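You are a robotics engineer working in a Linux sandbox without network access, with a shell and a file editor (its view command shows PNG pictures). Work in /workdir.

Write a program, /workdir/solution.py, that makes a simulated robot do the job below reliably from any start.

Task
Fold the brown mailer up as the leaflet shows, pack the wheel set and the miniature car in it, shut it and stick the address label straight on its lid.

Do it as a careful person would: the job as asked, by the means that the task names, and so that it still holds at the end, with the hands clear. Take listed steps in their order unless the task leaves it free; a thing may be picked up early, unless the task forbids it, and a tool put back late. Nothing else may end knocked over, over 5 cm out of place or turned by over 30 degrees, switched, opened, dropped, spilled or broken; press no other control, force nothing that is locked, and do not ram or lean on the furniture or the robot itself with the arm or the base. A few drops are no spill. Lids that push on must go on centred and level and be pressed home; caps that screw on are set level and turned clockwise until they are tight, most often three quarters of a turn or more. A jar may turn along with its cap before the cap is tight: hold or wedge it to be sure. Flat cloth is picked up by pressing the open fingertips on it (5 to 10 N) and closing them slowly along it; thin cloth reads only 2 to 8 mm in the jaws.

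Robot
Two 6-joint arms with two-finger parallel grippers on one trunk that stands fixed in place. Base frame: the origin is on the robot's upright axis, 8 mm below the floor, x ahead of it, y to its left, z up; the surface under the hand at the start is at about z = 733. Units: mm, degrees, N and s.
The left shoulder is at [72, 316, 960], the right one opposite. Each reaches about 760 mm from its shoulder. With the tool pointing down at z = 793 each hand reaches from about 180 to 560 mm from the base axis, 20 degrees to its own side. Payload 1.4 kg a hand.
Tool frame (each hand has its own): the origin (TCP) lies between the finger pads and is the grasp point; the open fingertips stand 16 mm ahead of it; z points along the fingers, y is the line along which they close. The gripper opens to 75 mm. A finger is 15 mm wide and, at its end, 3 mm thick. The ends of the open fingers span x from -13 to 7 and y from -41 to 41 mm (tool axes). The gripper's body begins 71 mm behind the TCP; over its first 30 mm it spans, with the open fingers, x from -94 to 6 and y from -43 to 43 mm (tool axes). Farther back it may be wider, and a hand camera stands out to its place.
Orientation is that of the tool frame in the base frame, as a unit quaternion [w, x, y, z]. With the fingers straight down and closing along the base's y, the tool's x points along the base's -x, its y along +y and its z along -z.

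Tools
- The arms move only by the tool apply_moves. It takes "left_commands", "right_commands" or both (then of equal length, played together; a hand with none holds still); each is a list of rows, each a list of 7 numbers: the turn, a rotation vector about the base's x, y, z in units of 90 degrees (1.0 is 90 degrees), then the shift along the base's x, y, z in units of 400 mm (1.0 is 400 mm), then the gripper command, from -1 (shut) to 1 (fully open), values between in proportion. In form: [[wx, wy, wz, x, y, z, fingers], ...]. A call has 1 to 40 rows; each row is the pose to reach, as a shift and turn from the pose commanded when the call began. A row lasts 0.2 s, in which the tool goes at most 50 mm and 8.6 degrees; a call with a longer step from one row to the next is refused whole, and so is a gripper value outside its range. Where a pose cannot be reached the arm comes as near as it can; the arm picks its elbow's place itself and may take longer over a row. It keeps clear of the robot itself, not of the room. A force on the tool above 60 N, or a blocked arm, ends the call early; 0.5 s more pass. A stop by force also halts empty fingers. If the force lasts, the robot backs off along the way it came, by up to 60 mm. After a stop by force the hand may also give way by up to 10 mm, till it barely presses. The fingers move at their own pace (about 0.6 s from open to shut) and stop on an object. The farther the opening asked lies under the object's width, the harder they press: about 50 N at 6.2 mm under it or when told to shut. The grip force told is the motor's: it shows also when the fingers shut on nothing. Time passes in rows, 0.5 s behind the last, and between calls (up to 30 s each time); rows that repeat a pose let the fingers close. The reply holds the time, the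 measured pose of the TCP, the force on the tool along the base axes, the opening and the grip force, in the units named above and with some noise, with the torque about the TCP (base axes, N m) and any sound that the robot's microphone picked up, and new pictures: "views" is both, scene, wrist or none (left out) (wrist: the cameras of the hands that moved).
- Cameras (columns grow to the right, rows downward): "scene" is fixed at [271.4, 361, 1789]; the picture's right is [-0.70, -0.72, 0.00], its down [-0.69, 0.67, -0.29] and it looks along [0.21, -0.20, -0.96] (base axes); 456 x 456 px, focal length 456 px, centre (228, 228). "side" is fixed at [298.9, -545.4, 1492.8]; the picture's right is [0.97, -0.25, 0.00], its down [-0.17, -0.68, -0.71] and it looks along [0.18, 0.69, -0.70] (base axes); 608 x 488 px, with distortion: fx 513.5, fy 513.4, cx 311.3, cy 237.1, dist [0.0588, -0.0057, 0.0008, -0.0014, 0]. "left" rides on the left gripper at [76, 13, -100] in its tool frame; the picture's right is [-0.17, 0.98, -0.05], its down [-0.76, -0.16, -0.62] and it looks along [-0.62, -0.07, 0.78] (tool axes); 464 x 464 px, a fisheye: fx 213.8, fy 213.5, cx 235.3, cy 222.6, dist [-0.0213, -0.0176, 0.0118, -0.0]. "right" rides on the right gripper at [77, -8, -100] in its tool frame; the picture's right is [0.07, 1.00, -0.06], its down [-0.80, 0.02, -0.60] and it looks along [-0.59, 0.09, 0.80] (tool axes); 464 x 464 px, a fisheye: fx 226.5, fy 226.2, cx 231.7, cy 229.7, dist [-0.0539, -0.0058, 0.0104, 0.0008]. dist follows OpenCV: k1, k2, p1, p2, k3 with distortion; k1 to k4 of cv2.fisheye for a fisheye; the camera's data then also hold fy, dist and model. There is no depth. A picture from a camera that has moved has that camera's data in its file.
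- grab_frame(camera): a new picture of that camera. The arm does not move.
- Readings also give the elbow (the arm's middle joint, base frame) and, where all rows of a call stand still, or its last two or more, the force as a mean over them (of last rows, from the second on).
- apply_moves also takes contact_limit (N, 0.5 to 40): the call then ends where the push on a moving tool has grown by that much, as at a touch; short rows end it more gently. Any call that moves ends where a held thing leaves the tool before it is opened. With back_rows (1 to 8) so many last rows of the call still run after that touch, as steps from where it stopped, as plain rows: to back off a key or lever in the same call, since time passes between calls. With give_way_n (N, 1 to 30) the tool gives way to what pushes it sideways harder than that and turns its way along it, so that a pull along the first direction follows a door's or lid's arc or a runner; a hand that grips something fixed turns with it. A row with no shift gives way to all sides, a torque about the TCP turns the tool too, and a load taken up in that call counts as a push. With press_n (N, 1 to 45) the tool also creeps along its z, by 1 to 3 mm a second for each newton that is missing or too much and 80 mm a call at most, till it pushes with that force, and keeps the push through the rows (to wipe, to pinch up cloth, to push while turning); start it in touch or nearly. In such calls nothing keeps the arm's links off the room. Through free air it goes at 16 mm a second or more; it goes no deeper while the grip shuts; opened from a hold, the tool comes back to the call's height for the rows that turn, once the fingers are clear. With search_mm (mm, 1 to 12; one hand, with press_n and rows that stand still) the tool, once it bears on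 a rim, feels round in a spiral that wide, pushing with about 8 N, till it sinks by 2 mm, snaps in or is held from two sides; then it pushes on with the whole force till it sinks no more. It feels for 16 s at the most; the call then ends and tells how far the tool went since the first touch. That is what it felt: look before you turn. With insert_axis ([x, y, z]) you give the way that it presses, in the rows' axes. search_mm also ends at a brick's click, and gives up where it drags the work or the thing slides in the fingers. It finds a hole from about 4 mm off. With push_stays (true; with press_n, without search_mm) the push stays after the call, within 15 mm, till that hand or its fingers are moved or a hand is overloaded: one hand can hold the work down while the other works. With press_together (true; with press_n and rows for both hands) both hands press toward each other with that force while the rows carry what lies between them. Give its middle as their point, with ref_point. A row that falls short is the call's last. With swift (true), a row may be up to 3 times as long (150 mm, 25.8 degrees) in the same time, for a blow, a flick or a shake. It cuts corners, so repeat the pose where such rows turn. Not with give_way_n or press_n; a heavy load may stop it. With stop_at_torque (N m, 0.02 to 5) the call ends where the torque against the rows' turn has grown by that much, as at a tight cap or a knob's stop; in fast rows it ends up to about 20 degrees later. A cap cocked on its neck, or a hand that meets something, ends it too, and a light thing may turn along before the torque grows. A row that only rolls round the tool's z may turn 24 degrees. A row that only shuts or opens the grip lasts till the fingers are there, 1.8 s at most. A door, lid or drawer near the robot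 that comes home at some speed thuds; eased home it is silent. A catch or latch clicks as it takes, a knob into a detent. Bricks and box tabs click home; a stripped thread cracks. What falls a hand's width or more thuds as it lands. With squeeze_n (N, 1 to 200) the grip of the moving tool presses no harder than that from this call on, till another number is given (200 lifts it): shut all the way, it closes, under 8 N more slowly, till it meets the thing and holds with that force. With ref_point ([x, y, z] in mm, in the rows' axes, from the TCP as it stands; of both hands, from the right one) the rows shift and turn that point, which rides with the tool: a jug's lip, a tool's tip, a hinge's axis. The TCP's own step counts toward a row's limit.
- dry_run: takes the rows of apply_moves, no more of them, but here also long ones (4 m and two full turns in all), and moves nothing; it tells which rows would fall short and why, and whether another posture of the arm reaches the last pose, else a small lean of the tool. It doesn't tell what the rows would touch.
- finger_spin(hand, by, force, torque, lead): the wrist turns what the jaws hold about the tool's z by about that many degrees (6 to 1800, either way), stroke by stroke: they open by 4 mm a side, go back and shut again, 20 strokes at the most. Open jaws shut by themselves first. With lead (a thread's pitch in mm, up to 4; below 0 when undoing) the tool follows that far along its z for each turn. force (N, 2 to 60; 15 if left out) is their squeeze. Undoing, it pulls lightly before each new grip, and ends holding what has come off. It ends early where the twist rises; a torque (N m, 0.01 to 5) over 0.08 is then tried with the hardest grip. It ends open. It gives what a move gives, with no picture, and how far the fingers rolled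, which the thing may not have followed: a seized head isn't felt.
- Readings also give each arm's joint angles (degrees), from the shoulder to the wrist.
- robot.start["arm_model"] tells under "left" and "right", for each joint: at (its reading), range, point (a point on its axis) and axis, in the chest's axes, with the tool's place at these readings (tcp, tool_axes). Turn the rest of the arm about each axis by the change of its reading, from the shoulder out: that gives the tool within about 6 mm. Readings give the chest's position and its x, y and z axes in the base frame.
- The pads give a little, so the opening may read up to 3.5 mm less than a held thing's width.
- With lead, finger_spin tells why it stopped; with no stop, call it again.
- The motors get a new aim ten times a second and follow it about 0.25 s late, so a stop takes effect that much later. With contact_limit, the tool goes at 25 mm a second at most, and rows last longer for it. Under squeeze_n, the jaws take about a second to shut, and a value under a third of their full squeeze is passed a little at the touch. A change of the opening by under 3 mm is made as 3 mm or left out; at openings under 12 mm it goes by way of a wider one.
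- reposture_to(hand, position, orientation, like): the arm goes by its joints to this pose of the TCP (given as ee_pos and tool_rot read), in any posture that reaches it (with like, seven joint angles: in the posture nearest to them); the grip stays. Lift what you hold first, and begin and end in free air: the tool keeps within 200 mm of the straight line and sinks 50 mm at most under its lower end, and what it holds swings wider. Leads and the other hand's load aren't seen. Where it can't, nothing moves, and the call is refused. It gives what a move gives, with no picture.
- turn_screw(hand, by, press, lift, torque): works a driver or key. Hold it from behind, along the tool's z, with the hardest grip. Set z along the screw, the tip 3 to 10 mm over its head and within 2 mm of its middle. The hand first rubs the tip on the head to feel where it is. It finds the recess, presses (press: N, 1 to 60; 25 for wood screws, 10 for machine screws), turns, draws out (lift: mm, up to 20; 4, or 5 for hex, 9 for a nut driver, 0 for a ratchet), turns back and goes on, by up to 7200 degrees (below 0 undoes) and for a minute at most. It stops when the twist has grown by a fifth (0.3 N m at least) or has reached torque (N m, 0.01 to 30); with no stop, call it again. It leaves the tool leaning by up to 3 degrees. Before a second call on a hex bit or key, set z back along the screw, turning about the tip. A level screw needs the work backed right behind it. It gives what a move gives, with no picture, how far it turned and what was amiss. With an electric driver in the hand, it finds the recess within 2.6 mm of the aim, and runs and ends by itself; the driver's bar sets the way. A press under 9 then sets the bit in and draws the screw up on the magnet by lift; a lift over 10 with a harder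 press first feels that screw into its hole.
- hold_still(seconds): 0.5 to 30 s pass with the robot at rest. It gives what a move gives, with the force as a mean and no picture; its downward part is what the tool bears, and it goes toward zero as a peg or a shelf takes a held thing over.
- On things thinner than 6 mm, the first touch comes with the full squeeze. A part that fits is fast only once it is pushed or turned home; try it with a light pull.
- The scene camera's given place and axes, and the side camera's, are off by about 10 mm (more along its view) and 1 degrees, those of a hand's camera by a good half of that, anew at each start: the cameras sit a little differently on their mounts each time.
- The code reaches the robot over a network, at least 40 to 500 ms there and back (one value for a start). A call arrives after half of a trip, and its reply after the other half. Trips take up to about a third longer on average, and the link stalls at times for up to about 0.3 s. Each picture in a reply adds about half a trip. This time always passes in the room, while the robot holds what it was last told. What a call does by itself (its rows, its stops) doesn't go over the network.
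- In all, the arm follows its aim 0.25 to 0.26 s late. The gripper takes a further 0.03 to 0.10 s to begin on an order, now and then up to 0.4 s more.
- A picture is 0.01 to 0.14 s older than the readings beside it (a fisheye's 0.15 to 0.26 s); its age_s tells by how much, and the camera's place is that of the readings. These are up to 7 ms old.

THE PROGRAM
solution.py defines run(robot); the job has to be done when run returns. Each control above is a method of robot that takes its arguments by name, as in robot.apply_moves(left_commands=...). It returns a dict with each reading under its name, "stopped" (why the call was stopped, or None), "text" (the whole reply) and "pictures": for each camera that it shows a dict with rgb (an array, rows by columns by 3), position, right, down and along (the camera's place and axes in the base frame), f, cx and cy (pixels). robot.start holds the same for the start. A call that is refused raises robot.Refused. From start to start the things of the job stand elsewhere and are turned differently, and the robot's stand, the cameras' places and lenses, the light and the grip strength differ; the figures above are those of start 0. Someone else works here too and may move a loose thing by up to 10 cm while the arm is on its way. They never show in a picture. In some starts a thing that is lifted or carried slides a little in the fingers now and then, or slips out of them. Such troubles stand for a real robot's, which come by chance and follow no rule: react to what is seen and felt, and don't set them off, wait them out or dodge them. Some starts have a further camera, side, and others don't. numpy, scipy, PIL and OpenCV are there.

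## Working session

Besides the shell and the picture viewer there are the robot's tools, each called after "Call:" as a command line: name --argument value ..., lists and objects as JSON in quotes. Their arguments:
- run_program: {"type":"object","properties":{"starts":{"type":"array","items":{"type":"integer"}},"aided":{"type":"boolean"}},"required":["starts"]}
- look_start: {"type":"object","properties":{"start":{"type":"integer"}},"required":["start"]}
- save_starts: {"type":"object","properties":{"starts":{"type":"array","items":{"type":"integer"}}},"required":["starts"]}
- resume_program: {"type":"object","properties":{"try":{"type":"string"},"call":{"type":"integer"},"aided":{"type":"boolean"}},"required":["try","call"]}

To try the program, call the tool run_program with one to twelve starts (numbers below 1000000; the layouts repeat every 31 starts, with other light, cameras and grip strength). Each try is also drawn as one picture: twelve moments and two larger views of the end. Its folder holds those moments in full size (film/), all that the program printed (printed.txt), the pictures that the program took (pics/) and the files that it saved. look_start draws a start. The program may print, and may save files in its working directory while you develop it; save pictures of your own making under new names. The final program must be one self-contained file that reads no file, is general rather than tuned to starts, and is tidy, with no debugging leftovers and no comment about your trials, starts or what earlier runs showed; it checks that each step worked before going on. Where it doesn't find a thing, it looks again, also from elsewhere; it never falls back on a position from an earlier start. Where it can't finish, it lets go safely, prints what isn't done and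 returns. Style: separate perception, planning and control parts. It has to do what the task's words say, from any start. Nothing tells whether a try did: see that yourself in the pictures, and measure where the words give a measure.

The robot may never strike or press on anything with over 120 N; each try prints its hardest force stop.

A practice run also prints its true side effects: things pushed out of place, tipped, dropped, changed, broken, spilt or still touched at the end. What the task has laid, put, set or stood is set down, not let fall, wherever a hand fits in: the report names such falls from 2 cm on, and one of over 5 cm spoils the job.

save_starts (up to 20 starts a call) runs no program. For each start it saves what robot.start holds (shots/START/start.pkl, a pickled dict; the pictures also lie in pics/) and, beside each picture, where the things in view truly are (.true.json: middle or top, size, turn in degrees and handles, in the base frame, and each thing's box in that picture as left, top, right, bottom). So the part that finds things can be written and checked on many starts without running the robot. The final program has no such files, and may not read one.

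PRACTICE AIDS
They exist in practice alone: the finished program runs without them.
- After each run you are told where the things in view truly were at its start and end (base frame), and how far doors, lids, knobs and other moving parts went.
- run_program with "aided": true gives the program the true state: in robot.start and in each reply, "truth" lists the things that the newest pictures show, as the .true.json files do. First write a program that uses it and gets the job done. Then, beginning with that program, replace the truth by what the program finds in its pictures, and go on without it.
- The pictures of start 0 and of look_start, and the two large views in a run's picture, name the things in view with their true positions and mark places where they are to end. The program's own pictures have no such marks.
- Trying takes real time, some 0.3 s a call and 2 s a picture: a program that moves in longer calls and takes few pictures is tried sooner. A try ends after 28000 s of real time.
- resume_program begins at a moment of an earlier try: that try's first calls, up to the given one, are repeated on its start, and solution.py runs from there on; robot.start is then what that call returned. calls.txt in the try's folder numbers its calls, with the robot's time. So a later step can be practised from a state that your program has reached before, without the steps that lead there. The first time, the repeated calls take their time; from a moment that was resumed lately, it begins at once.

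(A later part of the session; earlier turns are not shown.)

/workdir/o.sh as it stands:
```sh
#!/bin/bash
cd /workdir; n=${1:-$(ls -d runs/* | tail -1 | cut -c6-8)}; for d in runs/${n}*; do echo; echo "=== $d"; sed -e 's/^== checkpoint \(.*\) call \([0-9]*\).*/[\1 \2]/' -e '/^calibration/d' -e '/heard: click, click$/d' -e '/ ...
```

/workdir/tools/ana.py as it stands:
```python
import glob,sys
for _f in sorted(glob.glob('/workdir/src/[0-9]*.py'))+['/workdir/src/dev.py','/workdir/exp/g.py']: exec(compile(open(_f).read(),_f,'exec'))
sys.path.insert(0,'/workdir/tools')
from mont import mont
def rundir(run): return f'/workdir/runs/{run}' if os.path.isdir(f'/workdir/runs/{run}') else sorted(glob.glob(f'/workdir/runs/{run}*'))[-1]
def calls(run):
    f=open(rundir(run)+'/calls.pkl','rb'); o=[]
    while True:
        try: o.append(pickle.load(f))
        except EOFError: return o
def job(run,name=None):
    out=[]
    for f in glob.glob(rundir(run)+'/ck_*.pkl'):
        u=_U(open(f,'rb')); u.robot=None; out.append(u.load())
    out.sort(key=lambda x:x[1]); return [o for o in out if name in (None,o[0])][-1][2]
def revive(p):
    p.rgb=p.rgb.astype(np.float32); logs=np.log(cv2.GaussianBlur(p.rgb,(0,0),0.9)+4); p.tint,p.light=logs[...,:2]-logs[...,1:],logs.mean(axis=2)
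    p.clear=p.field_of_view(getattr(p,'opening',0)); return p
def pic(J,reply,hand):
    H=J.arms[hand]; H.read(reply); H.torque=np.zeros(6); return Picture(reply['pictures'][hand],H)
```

Call:
run_program --starts '[125,137,139,127,146,150,131,142]' --aided true

```text
start 125: the program ran to its end; ended at 1425 s after 545 calls; force stops 0; side effects: none; picture: runs/118_start125/film.png
truly, at the start (base frame, mm): brown mailer middle [363.0, 183.0, 727.0], turned 138.0 degrees; wheel set middle [241.0, 414.0, 734.0], turned 87.0 degrees; brown mailer inside top [360.0, 180.0, 729.0], turned 138.0 degrees; miniature car middle [379.0, 397.0, 735.0], turned -36.0 degrees; address label middle [514.0, -137.0, 801.0], turned -84.0 degrees; brown mailer lid middle [249.0, 59.0, 727.0], turned to -0.0 degrees (shut 90.0, open 0.0); brown mailer tuck flap middle [195.0, 0.0, 727.0], turned to -0.0 degrees (shut 90.0, open 0.0); brown mailer right front ear middle [339.0, 318.0, 727.0], turned to -0.0 degrees (shut 90.0, open 0.0); brown mailer left lid wing middle [323.0, -9.0, 727.0], turned to 0.0 degrees (shut 90.0, open 0.0); brown mailer back wall middle [305.0, 121.0, 727.0], turned to -0.0 degrees (shut 90.0, open 0.0); brown mailer right wall top middle [248.0, 288.0, 727.0], turned to 0.0 degrees (shut 90.0, open 0.0); brown mailer right inner wall middle [223.0, 311.0, 727.0], turned to 0.0 degrees (shut 90.0, open 0.0); brown mailer right lid wing middle [175.0, 127.0, 727.0], turned to 0.0 degrees (shut 90.0, open 0.0); brown mailer right outer wall middle [274.0, 264.0, 727.0], turned to -0.0 degrees (shut 90.0, open 0.0); brown mailer left back ear middle [386.0, 48.0, 727.0], turned to 0.0 degrees (shut 90.0, open 0.0); brown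 mailer right back ear middle [226.0, 195.0, 727.0], turned to 0.0 degrees (shut 90.0, open 0.0)
truly, at the end (base frame, mm): brown mailer middle [397.0, 113.0, 727.0], turned -88.0 degrees; wheel set middle [393.0, 91.0, 737.0], turned 1.0 degrees; brown mailer inside top [401.0, 114.0, 729.0], turned -88.0 degrees; miniature car middle [394.0, 148.0, 738.0], turned 1.0 degrees; address label middle [394.0, 113.0, 789.0], turned -88.0 degrees; lemon jelly jar middle [389.0, -557.0, 758.0], turned -49.0 degrees; cherry jelly jar middle [404.0, -641.0, 758.0], turned -83.0 degrees; grape jelly jar middle [478.0, -542.0, 758.0], turned -100.0 degrees; brown mailer left wall top middle [394.0, 199.0, 790.0], turned to 89.9 degrees (shut 90.0, open 0.0); brown mailer left front ear middle [364.0, 197.0, 758.0], turned to 89.5 degrees (shut 90.0, open 0.0); brown mailer left outer wall middle [394.0, 202.0, 759.0], turned to 89.6 degrees (shut 90.0, open 0.0); brown mailer left inner wall middle [394.0, 195.0, 759.0], turned to 89.5 degrees (shut 90.0, open 0.0); brown mailer left lid wing middle [396.0, 189.0, 765.0], turned to 93.7 degrees (shut 90.0, open 0.0); brown mailer left back ear middle [423.0, 200.0, 757.0], turned to 89.5 degrees (shut 90.0, open 0.0); peach jelly jar middle [584.0, -458.0, 758.0], turned -79.0 degrees
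truly, parts that move: brown mailer lid turns from 90 (shut) to 0 (open) degrees: -0 at the start, -22.6 to 91.5 on the way, 91.3 at the end; brown mailer tuck flap turns from 90 (shut) to 0 (open) degrees: -0 at the start, -55.6 to 119.3 on the way, 88.3 at the end; brown mailer right front ear turns from 90 (shut) to 0 (open) degrees: -0 at the start, -28.6 to 171.9 on the way, 89.8 at the end; brown mailer left lid wing turns from 90 (shut) to 0 (open) degrees: 0 at the start, -5 to 161.1 on the way, 93.7 at the end; brown mailer back wall turns from 90 (shut) to 0 (open) degrees: -0 at the start, -0 to 157.4 on the way, 91.2 at the end; brown mailer right wall top turns from 90 (shut) to 0 (open) degrees: 0 at the start, -0.1 to 97.7 on the way, 90.1 at the end; brown mailer right inner wall turns from 90 (shut) to 0 (open) degrees: 0 at the start, -0.5 to 107.1 on the way, 89.3 at the end; brown mailer right lid wing turns from 90 (shut) to 0 (open) degrees: 0 at the start, -1.4 to 160.7 on the way, 90.9 at the end

start 137: the program ran to its end; ended at 1446 s after 564 calls; force stops 0; side effects: none; picture: runs/118_start137/film.png
truly, at the start (base frame, mm): brown mailer middle [559.0, 182.0, 733.0], turned 76.0 degrees; wheel set middle [706.0, 407.0, 740.0], turned -8.0 degrees; brown mailer inside top [555.0, 183.0, 734.0], turned 76.0 degrees; miniature car middle [394.0, 456.0, 740.0], turned 45.0 degrees; address label middle [549.0, -189.0, 806.0], turned -86.0 degrees; brown mailer left lid wing middle [371.0, 125.0, 733.0], turned to 0.0 degrees (shut 90.0, open 0.0); brown mailer tuck flap middle [318.0, 241.0, 733.0], turned to -0.0 degrees (shut 90.0, open 0.0); brown mailer left back ear middle [452.0, 97.0, 733.0],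 turned to 0.0 degrees (shut 90.0, open 0.0); brown mailer lid middle [395.0, 222.0, 733.0], turned to -0.0 degrees (shut 90.0, open 0.0); brown mailer right lid wing middle [419.0, 320.0, 733.0], turned to 0.0 degrees (shut 90.0, open 0.0); brown mailer left inner wall middle [514.0, -1.0, 733.0], turned to 0.0 degrees (shut 90.0, open 0.0); brown mailer left wall top middle [522.0, 32.0, 733.0], turned to 0.0 degrees (shut 90.0, open 0.0); brown mailer left outer wall middle [530.0, 66.0, 733.0], turned to -0.0 degrees (shut 90.0, open 0.0); brown mailer back wall middle [476.0, 203.0, 733.0], turned to -0.0 degrees (shut 90.0, open 0.0); brown mailer right back ear middle [503.0, 308.0, 733.0], turned to 0.0 degrees (shut 90.0, open 0.0); label feeder middle [592.0, -186.0, 769.0], turned -86.0 degrees
truly, at the end (base frame, mm): brown mailer middle [417.0, 126.0, 733.0], turned -89.0 degrees; wheel set middle [415.0, 105.0, 743.0], turned 1.0 degrees; brown mailer inside top [421.0, 126.0, 734.0], turned -89.0 degrees; miniature car middle [417.0, 162.0, 743.0], turned 0.0 degrees; address label middle [418.0, 128.0, 795.0], turned -89.0 degrees; lemon jelly jar middle [500.0, -501.0, 763.0], turned -66.0 degrees; brown mailer left wall top middle [415.0, 211.0, 796.0], turned to 89.9 degrees (shut 90.0, open 0.0); brown mailer left front ear middle [385.0, 210.0, 763.0], turned to 89.5 degrees (shut 90.0, open 0.0); cherry jelly jar middle [571.0, -582.0, 763.0], turned -83.0 degrees; brown mailer left outer wall middle [415.0, 215.0, 764.0], turned to 89.6 degrees (shut 90.0, open 0.0); brown mailer left inner wall middle [415.0, 207.0, 765.0], turned to 89.4 degrees (shut 90.0, open 0.0); brown mailer left lid wing middle [417.0, 201.0, 770.0], turned to 94.1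 degrees (shut 90.0, open 0.0); brown mailer left back ear middle [445.0, 212.0, 762.0], turned to 89.5 degrees (shut 90.0, open 0.0)
truly, parts that move: brown mailer left lid wing turns from 90 (shut) to 0 (open) degrees: 0 at the start, -5.6 to 161.6 on the way, 94.1 at the end; brown mailer tuck flap turns from 90 (shut) to 0 (open) degrees: -0 at the start, -54.9 to 121.8 on the way, 88.2 at the end; brown mailer left back ear turns from 90 (shut) to 0 (open) degrees: 0 at the start, -58.8 to 165.1 on the way, 89.5 at the end; brown mailer lid turns from 90 (shut) to 0 (open) degrees: -0 at the start, -22.4 to 91.5 on the way, 91.4 at the end; brown mailer right lid wing turns from 90 (shut) to 0 (open) degrees: 0 at the start, -1.4 to 160.2 on the way, 93.4 at the end; brown mailer left inner wall turns from 90 (shut) to 0 (open) degrees: 0 at the start, 0 to 110 on the way, 89.4 at the end; brown mailer left wall top turns from 90 (shut) to 0 (open) degrees: 0 at the start, -0.9 to 97.7 on the way, 89.9 at the end; brown mailer left outer wall turns from 90 (shut) to 0 (open) degrees: -0 at the start, -0.1 to 90.7 on the way, 89.6 at the end

start 139: the program ran to its end; ended at 1341 s after 548 calls; force stops 0; side effects: none; picture: runs/118_start139/film.png
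truly, at the start (base frame, mm): brown mailer middle [425.0, 127.0, 728.0], turned -52.0 degrees; wheel set middle [589.0, 448.0, 735.0], turned -33.0 degrees; brown mailer inside top [428.0, 130.0, 730.0], turned -52.0 degrees; miniature car middle [354.0, 407.0, 737.0], turned 24.0 degrees; address label middle [516.0, -210.0, 802.0], turned -79.0 degrees; brown mailer left inner wall middle [307.0, 275.0, 728.0], turned to 0.0 degrees (shut 90.0, open 0.0); brown mailer left wall top middle [329.0, 249.0, 728.0], turned to 0.0 degrees (shut 90.0, open 0.0); brown mailer left outer wall middle [350.0, 221.0, 728.0], turned to -0.0 degrees (shut 90.0, open 0.0); brown mailer left front ear middle [292.0, 160.0, 728.0], turned to -0.0 degrees (shut 90.0, open 0.0); brown mailer left back ear middle [423.0, 264.0, 728.0], turned to 0.0 degrees (shut 90.0, open 0.0); brown mailer front wall middle [358.0, 75.0, 728.0], turned to 0.0 degrees (shut 90.0, open 0.0); brown mailer right front ear middle [426.0, -10.0, 728.0], turned to -0.0 degrees (shut 90.0, open 0.0); brown mailer left lid wing middle [495.0, 310.0, 728.0], turned to 0.0 degrees (shut 90.0, open 0.0); brown mailer back wall middle [492.0, 180.0, 728.0], turned to -0.0 degrees (shut 90.0, open 0.0); brown mailer right outer wall middle [499.0, 33.0, 728.0], turned to -0.0 degrees (shut 90.0, open 0.0); brown mailer lid middle [557.0, 232.0, 728.0], turned to -0.0 degrees (shut 90.0, open 0.0)
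truly, at the end (base frame, mm): brown mailer middle [415.0, 104.0, 728.0], turned -89.0 degrees; wheel set middle [412.0, 82.0, 738.0], turned 0.0 degrees; brown mailer inside top [419.0, 104.0, 730.0], turned -89.0 degrees; miniature car middle [412.0, 139.0, 740.0], turned 1.0 degrees; address label middle [414.0, 105.0, 790.0], turned -89.0 degrees; brown mailer left wall top middle [414.0, 189.0, 791.0], turned to 89.8 degrees (shut 90.0, open 0.0); cherry jelly jar middle [577.0, -550.0, 759.0], turned -80.0 degrees; brown mailer left front ear middle [384.0, 189.0, 758.0], turned to 89.5 degrees (shut 90.0, open 0.0); brown mailer left outer wall middle [414.0, 192.0, 760.0], turned to 89.6 degrees (shut 90.0, open 0.0); brown mailer left inner wall middle [414.0, 185.0, 760.0], turned to 89.5 degrees (shut 90.0, open 0.0); brown mailer left lid wing middle [416.0, 179.0, 766.0], turned to 94.0 degrees (shut 90.0, open 0.0); brown mailer left back ear middle [444.0, 189.0, 758.0], turned to 89.5 degrees (shut 90.0, open 0.0)
truly, parts that move: brown mailer left inner wall turns from 90 (shut) to 0 (open) degrees: 0 at the start, -0.5 to 123.4 on the way, 89.5 at the end; brown mailer left wall top turns from 90 (shut) to 0 (open) degrees: 0 at the start, -2.2 to 91.9 on the way, 89.8 at the end; brown mailer left outer wall turns from 90 (shut) to 0 (open) degrees: -0 at the start, -0.2 to 90.5 on the way, 89.6 at the end; brown mailer left front ear turns from 90 (shut) to 0 (open) degrees: -0 at the start, -72.3 to 172 on the way, 89.5 at the end; brown mailer left back ear turns from 90 (shut) to 0 (open) degrees: 0 at the start, -51.8 to 167.4 on the way, 89.5 at the end; brown mailer front wall turns from 90 (shut) to 0 (open) degrees: 0 at the start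, 0 to 159.3 on the way, 89.3 at the end; brown mailer right front ear turns from 90 (shut) to 0 (open) degrees: -0 at the start, -72.3 to 172 on the way, 89.8 at the end; brown mailer left lid wing turns from 90 (shut) to 0 (open) degrees: 0 at the start, -4.9 to 161.5 on the way, 94 at the end

start 127: the program ran to its end; ended at 1213 s after 477 calls; force stops 0; side effects: none; picture: runs/118_start127/film.png
truly, at the start (base frame, mm): brown mailer middle [505.0, -25.0, 730.0], turned 13.0 degrees; wheel set middle [537.0, 382.0, 737.0], turned -73.0 degrees; brown mailer inside top [504.0, -21.0, 732.0], turned 13.0 degrees; miniature car middle [674.0, 226.0, 738.0], turned -24.0 degrees; address label middle [567.0, -339.0, 804.0], turned -70.0 degrees; brown mailer left lid wing middle [368.0, 116.0, 730.0], turned to 0.0 degrees (shut 90.0, open 0.0); brown mailer left back ear middle [380.0, 31.0, 730.0], turned to 0.0 degrees (shut 90.0, open 0.0); brown mailer tuck flap middle [448.0, 216.0, 730.0], turned to -0.0 degrees (shut 90.0, open 0.0); brown mailer lid middle [466.0, 139.0, 730.0], turned to -0.0 degrees (shut 90.0, open 0.0); brown mailer back wall middle [485.0, 58.0, 730.0], turned to -0.0 degrees (shut 90.0, open 0.0); brown mailer left wall top middle [354.0, -61.0, 730.0], turned to -0.0 degrees (shut 90.0, open 0.0); brown mailer left inner wall middle [321.0, -69.0, 730.0], turned to -0.0 degrees (shut 90.0, open 0.0); brown mailer left outer wall middle [388.0, -53.0, 730.0], turned to -0.0 degrees (shut 90.0, open 0.0); brown mailer right lid wing middle [563.0, 162.0, 730.0], turned to 0.0 degrees (shut 90.0, open 0.0); lemon jelly jar middle [486.0, -707.0, 761.0], turned -54.0 degrees; brown mailer right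 back ear middle [591.0, 81.0, 730.0], turned to 0.0 degrees (shut 90.0, open 0.0)
truly, at the end (base frame, mm): brown mailer middle [417.0, 93.0, 730.0], turned -91.0 degrees; wheel set middle [409.0, 73.0, 740.0], turned 178.0 degrees; brown mailer inside top [421.0, 93.0, 732.0], turned -91.0 degrees; miniature car middle [422.0, 130.0, 741.0], turned -2.0 degrees; address label middle [414.0, 91.0, 793.0], turned -91.0 degrees; crate cover middle [63.0, 792.0, 807.0], its own corners [[-166.0, 468.0, 809.0], [331.0, 516.0, 808.0], [292.0, 1114.0, 808.0], [-206.0, 1066.0, 808.0]], 100% lying open; lemon jelly jar middle [486.0, -707.0, 761.0], turned -54.0 degrees; brown mailer left wall top middle [419.0, 178.0, 793.0], turned to 90.0 degrees (shut 90.0, open 0.0); brown mailer left front ear middle [388.0, 179.0, 761.0], turned to 89.5 degrees (shut 90.0, open 0.0); brown mailer left outer wall middle [419.0, 181.0, 762.0], turned to 89.6 degrees (shut 90.0, open 0.0); brown mailer left inner wall middle [419.0, 174.0, 762.0], turned to 89.4 degrees (shut 90.0, open 0.0); brown mailer left lid wing middle [420.0, 168.0, 768.0], turned to 93.8 degrees (shut 90.0, open 0.0)
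truly, parts that move: brown mailer left lid wing turns from 90 (shut) to 0 (open) degrees: 0 at the start, -6.3 to 161 on the way, 93.8 at the end; brown mailer left back ear turns from 90 (shut) to 0 (open) degrees: 0 at the start, -54.4 to 166.3 on the way, 89.5 at the end; brown mailer tuck flap turns from 90 (shut) to 0 (open) degrees: -0 at the start, -54.9 to 119.2 on the way, 88.2 at the end; brown mailer lid turns from 90 (shut) to 0 (open) degrees: -0 at the start, -26.5 to 91.5 on the way, 91.4 at the end; brown mailer back wall turns from 90 (shut) to 0 (open) degrees: -0 at the start, -0 to 153.8 on the way, 91.2 at the end; brown mailer left wall top turns from 90 (shut) to 0 (open) degrees: -0 at the start, -1.1 to 92.8 on the way, 90 at the end; brown mailer left inner wall turns from 90 (shut) to 0 (open) degrees: -0 at the start, -0.5 to 110.1 on the way, 89.4 at the end; brown mailer left outer wall turns from 90 (shut) to 0 (open) degrees: -0 at the start, -0.1 to 90.7 on the way, 89.6 at the end

start 146: the program ran to its end; ended at 1274 s after 515 calls; force stops 0; side effects: none; picture: runs/118_start146/film.png
truly, at the start (base frame, mm): brown mailer middle [398.0, 82.0, 733.0], turned -118.0 degrees; wheel set middle [363.0, 303.0, 741.0], turned 92.0 degrees; brown mailer inside top [402.0, 80.0, 735.0], turned -118.0 degrees; miniature car middle [436.0, 453.0, 742.0], turned 50.0 degrees; address label middle [415.0, -287.0, 807.0], turned -106.0 degrees; brown mailer right wall top middle [325.0, -54.0, 733.0], turned to 0.0 degrees (shut 90.0, open 0.0); brown mailer right inner wall middle [309.0, -85.0, 733.0], turned to 0.0 degrees (shut 90.0, open 0.0); brown mailer right outer wall middle [342.0, -24.0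, 733.0], turned to -0.0 degrees (shut 90.0, open 0.0); brown mailer right front ear middle [273.0, 26.0, 733.0], turned to -0.0 degrees (shut 90.0, open 0.0); brown mailer left front ear middle [376.0, 217.0, 733.0], turned to -0.0 degrees (shut 90.0, open 0.0); brown mailer right back ear middle [421.0, -53.0, 733.0], turned to 0.0 degrees (shut 90.0, open 0.0); brown mailer front wall middle [324.0, 122.0, 733.0], turned to 0.0 degrees (shut 90.0, open 0.0); brown mailer left outer wall middle [455.0, 188.0, 733.0], turned to -0.0 degrees (shut 90.0, open 0.0); brown mailer left wall top middle [472.0, 219.0, 733.0], turned to 0.0 degrees (shut 90.0, open 0.0); brown mailer left inner wall middle [488.0, 249.0, 733.0], turned to 0.0 degrees (shut 90.0, open 0.0); brown mailer back wall middle [473.0, 42.0, 733.0], turned to -0.0 degrees (shut 90.0, open 0.0)
truly, at the end (base frame, mm): brown mailer middle [413.0, 101.0, 733.0], turned -89.0 degrees; wheel set middle [411.0, 79.0, 744.0], turned 180.0 degrees; brown mailer inside top [417.0, 101.0, 735.0], turned -89.0 degrees; miniature car middle [416.0, 134.0, 745.0], turned 0.0 degrees; address label middle [412.0, 100.0, 796.0], turned -89.0 degrees; lemon jelly jar middle [375.0, -613.0, 764.0], turned -62.0 degrees; cherry jelly jar middle [405.0, -653.0, 764.0], turned -90.0 degrees; grape jelly jar middle [484.0, -597.0, 764.0], turned -164.0 degrees; label feeder middle [456.0, -299.0, 769.0], turned -106.0 degrees; mint jelly jar middle [495.0, -648.0, 764.0], turned -39.0 degrees; brown mailer left wall top middle [411.0, 186.0, 797.0], turned to 90.0 degrees (shut 90.0, open 0.0); peach jelly jar middle [593.0, -477.0, 764.0], turned -79.0 degrees; brown mailer left front ear middle [381.0, 185.0,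 764.0], turned to 89.5 degrees (shut 90.0, open 0.0); jelly jar lid middle [570.0, -607.0, 738.0], turned -74.0 degrees; brown mailer left outer wall middle [411.0, 189.0, 765.0], turned to 89.6 degrees (shut 90.0, open 0.0); brown mailer left inner wall middle [411.0, 182.0, 766.0], turned to 89.3 degrees (shut 90.0, open 0.0)
truly, parts that move: brown mailer right wall top turns from 90 (shut) to 0 (open) degrees: 0 at the start, -0.1 to 98 on the way, 93.4 at the end; brown mailer right inner wall turns from 90 (shut) to 0 (open) degrees: 0 at the start, 0 to 108.3 on the way, 86 at the end; brown mailer right outer wall turns from 90 (shut) to 0 (open) degrees: -0 at the start, -0.1 to 90.6 on the way, 89.6 at the end; brown mailer right front ear turns from 90 (shut) to 0 (open) degrees: -0 at the start, -71.5 to 172 on the way, 89.5 at the end; brown mailer left front ear turns from 90 (shut) to 0 (open) degrees: -0 at the start, -71.5 to 172 on the way, 89.5 at the end; brown mailer right back ear turns from 90 (shut) to 0 (open) degrees: 0 at the start, -58.9 to 167.7 on the way, 89.5 at the end; brown mailer front wall turns from 90 (shut) to 0 (open) degrees: 0 at the start, 0 to 159.1 on the way, 89.3 at the end; brown mailer left outer wall turns from 90 (shut) to 0 (open) degrees: -0 at the start, -0.1 to 90.6 on the way, 89.6 at the end

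start 150: the program ran to its end; ended at 1652 s after 554 calls; force stops 0; side effects: none; picture: runs/118_start150/film.png
truly, at the start (base frame, mm): brown mailer middle [497.0, 304.0, 719.0], turned 127.0 degrees; wheel set middle [420.0, 551.0, 726.0], turned 60.0 degrees; brown mailer inside top [493.0, 301.0, 720.0], turned 127.0 degrees; miniature car middle [322.0, 513.0, 727.0], turned -117.0 degrees; address label middle [648.0, -175.0, 793.0], turned -115.0 degrees; brown mailer tuck flap middle [298.0, 155.0, 719.0], turned to -0.0 degrees (shut 90.0, open 0.0); brown mailer left lid wing middle [422.0, 122.0, 719.0], turned to 0.0 degrees (shut 90.0, open 0.0); brown mailer lid middle [362.0, 202.0, 719.0], turned to -0.0 degrees (shut 90.0, open 0.0); brown mailer right lid wing middle [302.0, 282.0, 719.0], turned to 0.0 degrees (shut 90.0, open 0.0); brown mailer right back ear middle [365.0, 340.0, 719.0], turned to 0.0 degrees (shut 90.0, open 0.0); brown mailer right inner wall middle [383.0, 455.0, 719.0], turned to 0.0 degrees (shut 90.0, open 0.0); brown mailer right wall top middle [403.0, 427.0, 719.0], turned to 0.0 degrees (shut 90.0, open 0.0); brown mailer right outer wall middle [424.0, 400.0, 719.0], turned to -0.0 degrees (shut 90.0, open 0.0); brown mailer left back ear middle [495.0, 167.0, 719.0], turned to 0.0 degrees (shut 90.0, open 0.0); brown mailer back wall middle [428.0, 252.0, 719.0], turned to -0.0 degrees (shut 90.0, open 0.0); brown mailer right front ear middle [498.0, 441.0, 719.0], turned to -0.0 degrees (shut 90.0, open 0.0)
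truly, at the end (base frame, mm): brown mailer middle [426.0, 93.0, 719.0], turned -89.0 degrees; wheel set middle [421.0, 70.0, 729.0], turned 1.0 degrees; brown mailer inside top [430.0, 93.0, 720.0], turned -89.0 degrees; miniature car middle [421.0, 128.0, 730.0], turned 180.0 degrees; address label middle [426.0, 93.0, 781.0], turned -89.0 degrees; lemon jelly jar middle [591.0, -501.0, 749.0], turned -46.0 degrees; brown mailer left wall top middle [425.0, 178.0, 782.0], turned to 88.4 degrees (shut 90.0, open 0.0); brown mailer left front ear middle [394.0, 178.0, 749.0], turned to 89.5 degrees (shut 90.0, open 0.0); brown mailer left outer wall middle [425.0, 182.0, 751.0], turned to 89.6 degrees (shut 90.0, open 0.0); brown mailer left inner wall middle [425.0, 175.0, 751.0], turned to 90.9 degrees (shut 90.0, open 0.0); cherry jelly jar middle [610.0, -584.0, 749.0], turned -80.0 degrees; brown mailer left lid wing middle [426.0, 169.0, 757.0], turned to 93.7 degrees (shut 90.0, open 0.0); brown mailer left back ear middle [454.0, 179.0, 749.0], turned to 89.5 degrees (shut 90.0, open 0.0)
truly, parts that move: brown mailer tuck flap turns from 90 (shut) to 0 (open) degrees: -0 at the start, -56 to 116.6 on the way, 88.2 at the end; brown mailer left lid wing turns from 90 (shut) to 0 (open) degrees: 0 at the start, -6.7 to 161.7 on the way, 93.7 at the end; brown mailer lid turns from 90 (shut) to 0 (open) degrees: -0 at the start, -24.5 to 91.5 on the way, 91.4 at the end; brown mailer right lid wing turns from 90 (shut) to 0 (open) degrees: 0 at the start, -1.4 to 161.4 on the way, 94.3 at the end; brown mailer right back ear turns from 90 (shut) to 0 (open) degrees: 0 at the start, -56.6 to 168.1 on the way, 89.5 at the end; brown mailer right inner wall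 turns from 90 (shut) to 0 (open) degrees: 0 at the start, 0 to 103.6 on the way, 87.9 at the end; brown mailer right wall top turns from 90 (shut) to 0 (open) degrees: 0 at the start, -0.1 to 91.6 on the way, 91.5 at the end; brown mailer right outer wall turns from 90 (shut) to 0 (open) degrees: -0 at the start, -0.1 to 90.6 on the way, 89.6 at the end

start 131: the program ran to its end; ended at 1272 s after 504 calls; force stops 2, the hardest at 66 N; side effects: none; picture: runs/118_start131/film.png
truly, at the start (base frame, mm): brown mailer middle [486.0, 136.0, 719.0], turned -70.0 degrees; wheel set middle [420.0, 431.0, 726.0], turned -83.0 degrees; brown mailer inside top [489.0, 138.0, 721.0], turned -70.0 degrees; miniature car middle [621.0, 386.0, 729.0], turned -155.0 degrees; address label middle [699.0, -38.0, 793.0], turned -77.0 degrees; brown mailer left front ear middle [370.0, 210.0, 719.0], turned to -0.0 degrees (shut 90.0, open 0.0); brown mailer left inner wall middle [421.0, 314.0, 719.0], turned to 0.0 degrees (shut 90.0, open 0.0); brown mailer left wall top middle [433.0, 282.0, 719.0], turned to 0.0 degrees (shut 90.0, open 0.0); brown mailer left outer wall middle [445.0, 249.0, 719.0], turned to -0.0 degrees (shut 90.0, open 0.0); brown mailer right front ear middle [444.0, 6.0, 719.0], turned to -0.0 degrees (shut 90.0, open 0.0); brown mailer front wall middle [406.0, 107.0, 719.0], turned to 0.0 degrees (shut 90.0, open 0.0); brown mailer left back ear middle [527.0, 267.0, 719.0], turned to 0.0 degrees (shut 90.0, open 0.0); brown mailer right outer wall middle [527.0, 24.0, 719.0], turned to -0.0 degrees (shut 90.0, open 0.0); brown mailer back wall middle [566.0, 165.0, 719.0], turned to -0.0 degrees (shut 90.0,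 open 0.0); brown mailer right wall top middle [539.0, -9.0, 719.0], turned to 0.0 degrees (shut 90.0, open 0.0); brown mailer right inner wall middle [550.0, -41.0, 719.0], turned to 0.0 degrees (shut 90.0, open 0.0)
truly, at the end (base frame, mm): brown mailer middle [407.0, 100.0, 719.0], turned -91.0 degrees; wheel set middle [402.0, 79.0, 729.0], turned 178.0 degrees; brown mailer inside top [411.0, 100.0, 721.0], turned -91.0 degrees; miniature car middle [398.0, 135.0, 732.0], turned 179.0 degrees; address label middle [408.0, 101.0, 782.0], turned -91.0 degrees; brown mailer left wall top middle [408.0, 186.0, 782.0], turned to 90.7 degrees (shut 90.0, open 0.0); brown mailer left front ear middle [378.0, 186.0, 750.0], turned to 89.5 degrees (shut 90.0, open 0.0); brown mailer left outer wall middle [408.0, 189.0, 751.0], turned to 89.6 degrees (shut 90.0, open 0.0); brown mailer left inner wall middle [408.0, 182.0, 751.0], turned to 88.6 degrees (shut 90.0, open 0.0); brown mailer left lid wing middle [409.0, 176.0, 757.0], turned to 93.9 degrees (shut 90.0, open 0.0); cherry jelly jar middle [582.0, -601.0, 750.0], turned -81.0 degrees; grape jelly jar middle [600.0, -520.0, 750.0], turned -119.0 degrees
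truly, parts that move: brown mailer left front ear turns from 90 (shut) to 0 (open) degrees: -0 at the start, -74.4 to 172 on the way, 89.5 at the end; brown mailer left inner wall turns from 90 (shut) to 0 (open) degrees: 0 at the start, 0 to 109.9 on the way, 88.6 at the end; brown mailer left wall top turns from 90 (shut) to 0 (open) degrees: 0 at the start, 0 to 97.2 on the way, 90.7 at the end; brown mailer left outer wall turns from 90 (shut) to 0 (open) degrees: -0 at the start, -0.5 to 90.7 on the way, 89.6 at the end; brown mailer right front ear turns from 90 (shut) to 0 (open) degrees: -0 at the start, -74.4 to 172 on the way, 89.6 at the end; brown mailer front wall turns from 90 (shut) to 0 (open) degrees: 0 at the start, 0 to 159.9 on the way, 89.3 at the end; brown mailer left back ear turns from 90 (shut) to 0 (open) degrees: 0 at the start, -52.8 to 167.3 on the way, 89.5 at the end; brown mailer right outer wall turns from 90 (shut) to 0 (open) degrees: -0 at the start, -0.1 to 90.5 on the way, 89.6 at the end

start 142: the program ran to its end; ended at 1328 s after 498 calls; force stops 0; side effects: none; picture: runs/118_start142/film.png
truly, at the start (base frame, mm): brown mailer middle [426.0, 41.0, 731.0], turned -85.0 degrees; wheel set middle [647.0, 199.0, 738.0], turned -141.0 degrees; brown mailer inside top [430.0, 41.0, 733.0], turned -85.0 degrees; miniature car middle [641.0, 393.0, 740.0], turned 3.0 degrees; address label middle [585.0, -258.0, 805.0], turned -67.0 degrees; brown mailer left front ear middle [335.0, 142.0, 731.0], turned to -0.0 degrees (shut 90.0, open 0.0); brown mailer left outer wall middle [417.0, 160.0, 731.0], turned to -0.0 degrees (shut 90.0, open 0.0); brown mailer front wall middle [342.0,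 34.0, 731.0], turned to -0.0 degrees (shut 90.0, open 0.0); brown mailer left wall top middle [414.0, 195.0, 731.0], turned to 0.0 degrees (shut 90.0, open 0.0); brown mailer left inner wall middle [411.0, 229.0, 731.0], turned to 0.0 degrees (shut 90.0, open 0.0); brown mailer right front ear middle [352.0, -74.0, 731.0], turned to -0.0 degrees (shut 90.0, open 0.0); brown mailer left back ear middle [501.0, 155.0, 731.0], turned to 0.0 degrees (shut 90.0, open 0.0); brown mailer right outer wall middle [436.0, -79.0, 731.0], turned to -0.0 degrees (shut 90.0, open 0.0); brown mailer right wall top middle [439.0, -114.0, 731.0], turned to 0.0 degrees (shut 90.0, open 0.0); brown mailer right inner wall middle [442.0, -148.0, 731.0], turned to 0.0 degrees (shut 90.0, open 0.0); brown mailer back wall middle [511.0, 47.0, 731.0], turned to -0.0 degrees (shut 90.0, open 0.0)
truly, at the end (base frame, mm): brown mailer middle [404.0, 99.0, 731.0], turned -88.0 degrees; wheel set middle [399.0, 76.0, 741.0], turned -178.0 degrees; brown mailer inside top [408.0, 99.0, 733.0], turned -88.0 degrees; miniature car middle [401.0, 133.0, 743.0], turned 1.0 degrees; address label middle [402.0, 98.0, 794.0], turned -88.0 degrees; lemon jelly jar middle [493.0, -623.0, 762.0], turned -49.0 degrees; cherry jelly jar middle [473.0, -703.0, 762.0], turned -92.0 degrees; brown mailer left wall top middle [401.0, 184.0, 794.0], turned to 91.9 degrees (shut 90.0, open 0.0); brown mailer left front ear middle [371.0, 183.0, 762.0], turned to 89.5 degrees (shut 90.0, open 0.0); grape jelly jar middle [567.0, -587.0, 762.0], turned -159.0 degrees; brown mailer left outer wall middle [401.0, 187.0, 763.0], turned to 89.6 degrees (shut 90.0, open 0.0); brown mailer left inner wall middle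 [401.0, 180.0, 763.0], turned to 87.4 degrees (shut 90.0, open 0.0); brown mailer left lid wing middle [403.0, 174.0, 769.0], turned to 94.1 degrees (shut 90.0, open 0.0); brown mailer left back ear middle [431.0, 184.0, 761.0], turned to 89.5 degrees (shut 90.0, open 0.0); crate cover middle [142.0, 905.0, 809.0], its own corners [[-107.0, 595.0, 810.0], [393.0, 612.0, 809.0], [391.0, 1212.0, 809.0], [-109.0, 1195.0, 809.0]], 100% lying open
truly, parts that move: brown mailer left front ear turns from 90 (shut) to 0 (open) degrees: -0 at the start, -74.9 to 172 on the way, 89.5 at the end; brown mailer left outer wall turns from 90 (shut) to 0 (open) degrees: -0 at the start, -0.2 to 90.7 on the way, 89.6 at the end; brown mailer front wall turns from 90 (shut) to 0 (open) degrees: -0 at the start, -0 to 160.1 on the way, 89.2 at the end; brown mailer left wall top turns from 90 (shut) to 0 (open) degrees: 0 at the start, -2.4 to 94.3 on the way, 91.9 at the end; brown mailer left inner wall turns from 90 (shut) to 0 (open) degrees: 0 at the start, 0 to 110.2 on the way, 87.4 at the end; brown mailer right front ear turns from 90 (shut) to 0 (open) degrees: -0 at the start, -73 to 172 on the way, 89.9 at the end; brown mailer left back ear turns from 90 (shut) to 0 (open) degrees: 0 at the start, -62.6 to 168.1 on the way, 89.5 at the end; brown mailer right outer wall turns from 90 (shut) to 0 (open) degrees: -0 at the start, -0.1 to 90.6 on the way, 89.6 at the end
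```

```bash
cd /workdir && ./o.sh | grep -v '^label r\|l\[-15 \|r\[42 -71'
```

```text
=== runs/118_start125
table [59.8 538.6 730.3] 13 476.0 feeder [562.9 -124.3] -84 stations 390,120,10:17 410,-120,-90:13 380,40,-80:2 380,-60,-100:3 400,120,-90:3
[survey 20][slide_blank 89]
#96 left hand out of reach (row 8: meet the robot's body; short by 8.0 mm and 2.0 degrees)
 #105 l[0 245 10] e[-1 1 3] F[1 -2 -4] w74 flap=13 moved[1 -6 0] t0
 #106 l[0 253 94] e[11 -9 2] F[2 0 0] w74 
 #119 r[-45 -72 25] e[-12 -1 -3] F[-2 -2 -35] w66 F=38
[prise_edges 124]
 #150 l[-20 21 32] e[1 17 -9] F[0 -6 -2] w0 B=136 lbe=-3 rbe=-3
 #151 l[-20 14 25] e[1 22 -8] F[0 -9 -14] w0 B=141 lbe=-13 rbe=-13
 #152 l[-20 84 37] e[0 0 1] F[0 0 1] w0 B=84 rO=2 lbe=-2 rbe=-1 lO=2 moved[0 -1 0] t8
 #153 l[-30 250 170] e[1 -1 0] F[-1 1 2] w0 moved[0 0 0] t7
[back_wall 177]
#182 left hand out of reach (row 8: meet the robot's body; short by 15.0 mm and 3.0 degrees)
[front_wall 205]
 #238 fit 0.62 [-2 5 0]
[right_ears 238][left_ears 260][ready_left_end 279][left_wall 298][ready_right_end 327][right_wall 343][pack 388][crease_lid 441]
#463 stopped in row 3 (left hand): the held thing left the tool
[shut 477]
label l [1.9 0.4 0. ] 0.92
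[stick_label 495]
label l [0.4 -2.2 0. ] 1.00
[smooth_label 539]
=== runs/118_start127
table [275.4 425.7 729.5] 5 484.0 feeder [607.5 -322.1] -69 stations 420,40,10:1 440,0,-90:2 440,0,-90:0 440,0,-90:0 410,100,-90:3
[survey 20][slide_blank 74][prise_edges 102][back_wall 136][front_wall 160][right_ears 191][left_ears 213][ready_left_end 232][left_wall 251]
 #268 r[185 0 12] e[10 -3 4] F[-2 1 -7] w75 rI=9
[ready_right_end 271][right_wall 288][pack 324][crease_lid 377]
[shut 409]
label l [1.9 -5.2 -0.4] 0.88
[stick_label 427]
label l [1.9 -1.5 0.4] 1.00
[smooth_label 471]
=== runs/118_start131
table [222.8 577.4 720.8] 12 488.0 feeder [745.3 -22.1] -75 stations 430,40,10:1 440,0,-90:0 440,0,-90:0 440,0,-90:0 410,100,-90:2
[survey 20]
 #41 fit 0.31 [36 2 2]
[slide_blank 82][prise_edges 110][back_wall 144]
[front_wall 167][right_ears 198][left_ears 220][ready_left_end 239]
 #258 l[-76 30 20] e[-3 -10 -8] F[-1 0 -27] w28 
[left_wall 262]
#277 stopped in row 6 (right hand): the force on the tool passed its limit at 60 N (the readings are from after the stop)
Backing off: stopped in row 6 (right hand): the force on the tool passed its limit at 60 N (the readings are from after the stop); the commanded pose 
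[ready_right_end 290]
#305 heard: click, click; stopped in row 23 (right hand): the force on the tool passed its limit at 66 N (the readings are fr
Backing off: stopped in row 23 (right hand): the force on the tool passed its limit at 66 N (the readings are from after the stop); the commanded pose
[right_wall 317][pack 351][crease_lid 404]
[shut 436]
label l [6. -6. -0.4] 0.90
[stick_label 454]
label l [-0.4 2.3 -0.4] 1.00
[smooth_label 498]
=== runs/118_start137
table [262.7 607.7 732.7] 9 496.0 feeder [590.3 -196.8] -87 stations 440,80,0:15 460,160,-90:18 440,20,-90:1 420,100,-80:6 420,120,-90:5
[survey 20][slide_blank 121]
 #144 r[-45 -72 25] e[-4 4 -13] F[-2 -4 -31] w36 F=10
 #145 r[-45 -79 11] e[-3 20 -8] F[-1 -6 -28] w0 F=7
[prise_edges 162][back_wall 196]
 #217 r[42 -14 25] e[0 12 -2] F[0 2 -12] w0 rfe=-73 F=160 lfe=-73
[front_wall 221][right_ears 252][left_ears 274][ready_left_end 293][left_wall 312][ready_right_end 341][right_wall 355][pack 407][crease_lid 460]
#482 stopped in row 3 (left hand): the held thing left the tool
 #487 r[118 -25 100] e[2 -2 -10] F[0 1 0] w0 
[shut 496]
label l [3.1 -8. -0.4] 0.90
[stick_label 514]
label l [-1.1 2.2 0. ] 1.00
[smooth_label 558]
=== runs/118_start139
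table [197.8 630.2 728.5] 12 480.0 feeder [551.6 -204.7] -81 stations 400,80,10:6 450,140,-90:17 480,60,-110:6 420,100,-80:6 410,100,-90:3
[survey 20][slide_blank 88]
 #111 r[-45 -72 25] e[-6 11 -13] F[0 -1 -33] w41 F=4
 #112 r[-45 -79 11] e[-6 33 -8] F[0 -8 -28] w0 
 #116 fit 0.59 [2 1 0]
 #131 fit 0.64 [4 3 0] F=8(12)
[prise_edges 144][back_wall 178]
 #203 fit 0.57 [2 0 0]
[front_wall 203][right_ears 234][left_ears 256]
 #266 l[-185 0 12] e[-10 0 3] F[1 0 -6] w74 lI=12
[ready_left_end 275]
#284 stopped in row 9 (left hand): the held thing left the tool
[left_wall 305]
 #332 r[185 0 12] e[11 -1 3] F[0 -1 -7] w75 rI=11
[ready_right_end 335][right_wall 350][pack 395][crease_lid 448]
[shut 480]
label l [0.6 -6.8 -0.1] 0.77
[stick_label 498]
label l [-0.8 -0.4 0. ] 1.00
[smooth_label 542]
=== runs/118_start142
table [288.7 514.5 728.6] 5 488.0 feeder [630.9 -244.6] -66 stations 430,40,10:2 450,80,-90:3 450,80,-90:1 420,-60,-100:4 410,100,-90:3
[survey 20]
 #22 wheel [648. 198.] 38 [81. 58.] err [-8.1 3.9] -1
[slide_blank 75][prise_edges 103][back_wall 137]
 #160 fit 0.65 [-1 -2 -1] lfe=-45(-40)
[front_wall 160][right_ears 191][left_ears 213]
 #223 l[-185 0 12] e[-12 -1 4] F[1 0 -9] w74 lI=10
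[ready_left_end 232]
 #246 l[-85 30 28] e[0 -6 -10] F[-1 -2 4] w9 lT=70 lI=110
[left_wall 255]
 #272 r[185 0 12] e[11 -3 3] F[-3 3 -8] w75 rI=10
[ready_right_end 275]
 #285 r[85 30 30] e[-5 0 -2] F[-1 0 0] w16 rT=75 rI=97 moved[0 0 0] t3
 #286 r[85 30 32] e[-5 0 -4] F[-1 0 0] w14 rI=100 moved[0 0 0] t3
 #287 r[85 30 34] e[-5 -1 -6] F[2 -1 4] w13 rT=71 rI=104 moved[0 0 0] t3
[right_wall 296][pack 341][crease_lid 394]
#416 stopped in row 3 (left hand): the held thing left the tool
[shut 430]
label l [2.3 -6. -0.7] 0.87
[stick_label 448]
label l [0.7 0. 0.4] 1.00
[smooth_label 492]
=== runs/118_start146
table [217.7 570.9 733. ] 3 572.0 feeder [443.7 -306.6] -108 stations 420,40,10:1 450,60,-90:2 440,120,-90:2 460,0,-90:0 400,100,-90:3
[survey 20][slide_blank 89][prise_edges 117][back_wall 151]
[front_wall 175][right_ears 206]
 #228 fit 0.77 [1 -1 0] lfe=96(101)
[left_ears 228][ready_left_end 247][left_wall 266]
 #295 fit 0.82 [1 -1 0] rI=20(16)
[ready_right_end 295]
 #300 r[85 30 20] e[-11 4 3] F[1 1 -4] w23 rT=93 rI=70 rfe=89
[right_wall 310]
#347 stopped in row 1 (left hand): the held thing left the tool
Backing off: stopped in row 1 (left hand): the held thing left the tool; the commanded pose is now the measured one
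[pack 358][crease_lid 411]
#433 stopped in row 3 (left hand): the held thing left the tool
 #438 r[118 -25 100] e[3 -2 -12] F[1 -1 0] w0 
[shut 447]
label l [1.5 -7.5 -0.4] 0.85
[stick_label 465]
label l [1.5 0.4 0.4] 1.00
[smooth_label 509]
=== runs/118_start150
table [203.2 587. 716.6] 14 472.0 feeder [675.4 -191.5] -117 stations 430,60,10:1 430,120,-90:8 440,0,-90:0 440,0,-90:2 410,100,-90:3
[survey 20]
 #99 fit 0.63 [-5 -1 -1]
[slide_blank 132][prise_edges 160][back_wall 194]
[front_wall 218][right_ears 249][left_ears 271][ready_left_end 290]
#303 stopped in row 4 (left hand): the held thing left the tool
[left_wall 319][ready_right_end 340][right_wall 356][pack 401][crease_lid 454]
[shut 486]
label l [1.9 -7.5 -0.4] 0.87
[stick_label 504]
label l [0.4 1.1 0.4] 1.00
[smooth_label 548]
```

```bash
cd /workdir; cp -r src src_118; cat tools/why.py tools/tc.py; python3 tools/tc.py 118_start131 272 279;  python3 tools/tc.py 118_start131 293 306
```

```text
exec(open('/workdir/tools/ana.py').read())
def why(load,pose,table):
    out=[]
    for hand,(p,R) in load.tcps[np.argmin(np.abs(load.LANES-pose.p[1]))].items():
        r=reserves(hand,pose@p,pose.R@R); i,j=np.unravel_index(r.argmin(),r.shape)
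        out.append('%s res %.0f j%d at%s n%d body %.0f'%(hand[0],r.min(),j,p[i].round().astype(int),(r.min(axis=1)<4).sum(),3*r[:,-1].min()))
    c=table.clearance(pose@load.hull); out.append('clr %.0f at%s mar %.0f'%(c.min(),load.hull[c.argmin()].astype(int),table.margin(pose@load.feet).min()))
    return ' | '.join(out)
for run in sys.argv[1:]:
    J=job(run,'survey'); J.plan(); t=J.table; print(run,t.pose.p,'%.0f'%t.pose.yaw,t.depth,'feeder',t.feeder.pose.p[:2])
    for n,p in J.stations.items():
        c=J.loads[n].cost(p,t)
        if c>4: print('  ',n,p.p[:2],'%.0f cost %.0f'%(p.yaw,c),why(J.loads[n],p,t))
exec(open('/workdir/tools/ana.py').read())
C=calls(sys.argv[1]); a,b=map(int,sys.argv[2:4]); J=job(os.environ.get("JOB",sys.argv[1])); off=int(os.environ.get('OFF',0)); last=''
for n in range(a,b+1):
    name,kw,r=C[n-off]
    if 'left_ee_pos' not in r: continue
    T,ang=truth_of(r); box=J.W@true_box(r) if 'brown mailer' in T else box; s=''
    for h in HANDS:
        H=J.arms[h]; H.read(r); H.torque*=0
        if h+'_commands' in kw or os.environ.get('BOTH'): s+=' %s%s F%s w%.0f'%(h[0].upper() if h+'_commands' in kw else h[0],(box.inverse()@H.tip.p).round().astype(int),(-box.R.T@H.force).round().astype(int),H.width)
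    t=truth_line(r).split(); print(n,s,*[x for x in t if x not in last]); last=t
272  R[188   0  21] F[ 0 -1 -1] w75 box [431, 4, 719] -90 t0 B=88 F=88 lbe=90 lfe=90 lO=90 lT=93 lI=87
273  R[189  -2   5] F[ 0  0 -3] w75
274  R[178  -4   6] F[-3  1 -1] w75 rfe=101
275  R[187 -13  -4] F[ -3   2 -41] w75
276  R[189 -13  -4] F[  0   3 -40] w74
277  R[181  -5  26] F[ 1 -2 -2] w54 [432, 2, 720] lbe=89 rT=7 rI=36
278  L[-86  -3  36] F[ 1  1 -2] w9 R[183  -5  32] F[-3  0 -5] w38 3, 719] lbe=90 rT=4 rI=41
279  R[180  -7  28] F[ 0  1 -3] w63 4, rI=18
293  L[-86  -3  35] F[-1  0  0] w9 box [432, 4, 719] -90 t0 B=88 F=88 lid=-1 lbe=90 lfe=90 lO=90 lT=92 lI=88 rbe=96 rfe=101
294  L[-86  -6  33] F[  0   1 -14] w9
295  R[193 -58 187] F[-1 -1  0] w0
296  R[231  -7  46] F[ 1  1 -2] w0 rI=18
297  R[72 29 49] F[ 0  0 -1] w54 5, rbe=96 rfe=101 rO=90 rT=43 rI=55 rW=-1
298  R[75 28 19] F[-1  1 -2] w29 B=88 rbe=91 rfe=91 rO=89 rT=89 rI=71
299  R[79 30 19] F[ 0  0 -3] w20 rbe=89 rfe=89 rT=83 rI=84
300  R[80 30 20] F[0 0 1] w17 721] t1 rT=77 rI=94
301  R[82 30 21] F[-1  1  1] w14 lT=93 rbe=90 rO=90 rT=72 rI=102
302  R[83 30 21] F[ 3 -1  3] w10 rfe=90 rT=70 rI=109
303  R[84 25 16] F[ 0  1 -2] w12 719] t0 lT=92 rT=71 rI=108
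304  R[85 26 16] F[ 0  1 -1] w9 rT=72
305  R[84 26 15] F[ 0 -2 -2] w13 4, B=89 rT=94 rI=86
306  L[-86  -3  35] F[0 1 0] w9 R[83 26 15] F[ 1 -1 -1] w13
```

```bash
cd /workdir && python3 tools/why.py 118_start125 118_start137 118_start139 118_start150 2>&1 | cut -c1-200
```

```text
118_start125 [ 59.8 538.6 730.3] 13 476.0 feeder [ 562.9 -124.3]
   long walls [390. 120.] 10 cost 17 l res -0 j13 at[-144   57  -40] n1 body -1 | r res -24 j12 at[-49 -62  38] n4 body 18 | clr 18 at[  90 -190   80] mar 155
   left [ 410. -120.] -90 cost 13 l res -10 j11 at[-99 -21  17] n39 body 6 | r res 8 j8 at[ 115 -107   29] n0 body 26 | clr 15 at[-10  50  60] mar 129
118_start137 [262.7 607.7 732.7] 9 496.0 feeder [ 590.3 -196.8]
   long walls [440.  80.] 0 cost 15 l res -1 j9 at[-30  92 281] n2 body 52 | r res -28 j12 at[-49 -62  38] n6 body 37 | clr 28 at[ 140 -190   80] mar 16
   left [460. 160.] -90 cost 18 l res -20 j12 at[-119  100   30] n17 body 10 | r res -25 j12 at[119 100  30] n25 body 85 | clr 17 at[290 120  90] mar 65
   packing [420. 100.] -80 cost 6 l res -2 j3 at[-48  -1 174] n3 body 48 | r res 4 j11 at[ 52  48 132] n0 body 127 | clr 26 at[260 150 100] mar 25
   closing [420. 120.] -90 cost 5 l res -1 j9 at[-18  49 197] n1 body 91 | r res 9 j13 at[  0 -62  86] n0 body 27 | clr 51 at[280  50 120] mar 19
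118_start139 [197.8 630.2 728.5] 12 480.0 feeder [ 551.6 -204.7]
   long walls [400.  80.] 10 cost 6 l res 2 j13 at[-141   81  -59] n1 body 7 | r res 3 j9 at[-49 -62  38] n1 body 29 | clr 18 at[  10 -290  100] mar 12
   left [450. 140.] -90 cost 17 l res -3 j12 at[-119  100   30] n15 body 3 | r res -18 j12 at[119 100  30] n13 body 74 | clr 12 at[310  60  90] mar 81
   right [480.  60.] -110 cost 6 l res 60 j13 at[-103  -55   17] n0 body 179 | r res 1 j13 at[ 291 -171  -52] n2 body 4 | clr 19 at[230  70 100] mar 37
   packing [420. 100.] -80 cost 6 l res -4 j3 at[-48  -1 174] n5 body 44 | r res 4 j11 at[ 52  48 132] n0 body 127 | clr 25 at[260  20 100] mar 55
118_start150 [203.2 587.  716.6] 14 472.0 feeder [ 675.4 -191.5]
   left [430. 120.] -90 cost 8 l res 2 j13 at[-132 -185  -62] n14 body 6 | r res -2 j11 at[ 115 -107   29] n7 body 52 | clr 17 at[230 170  80] mar 42
```

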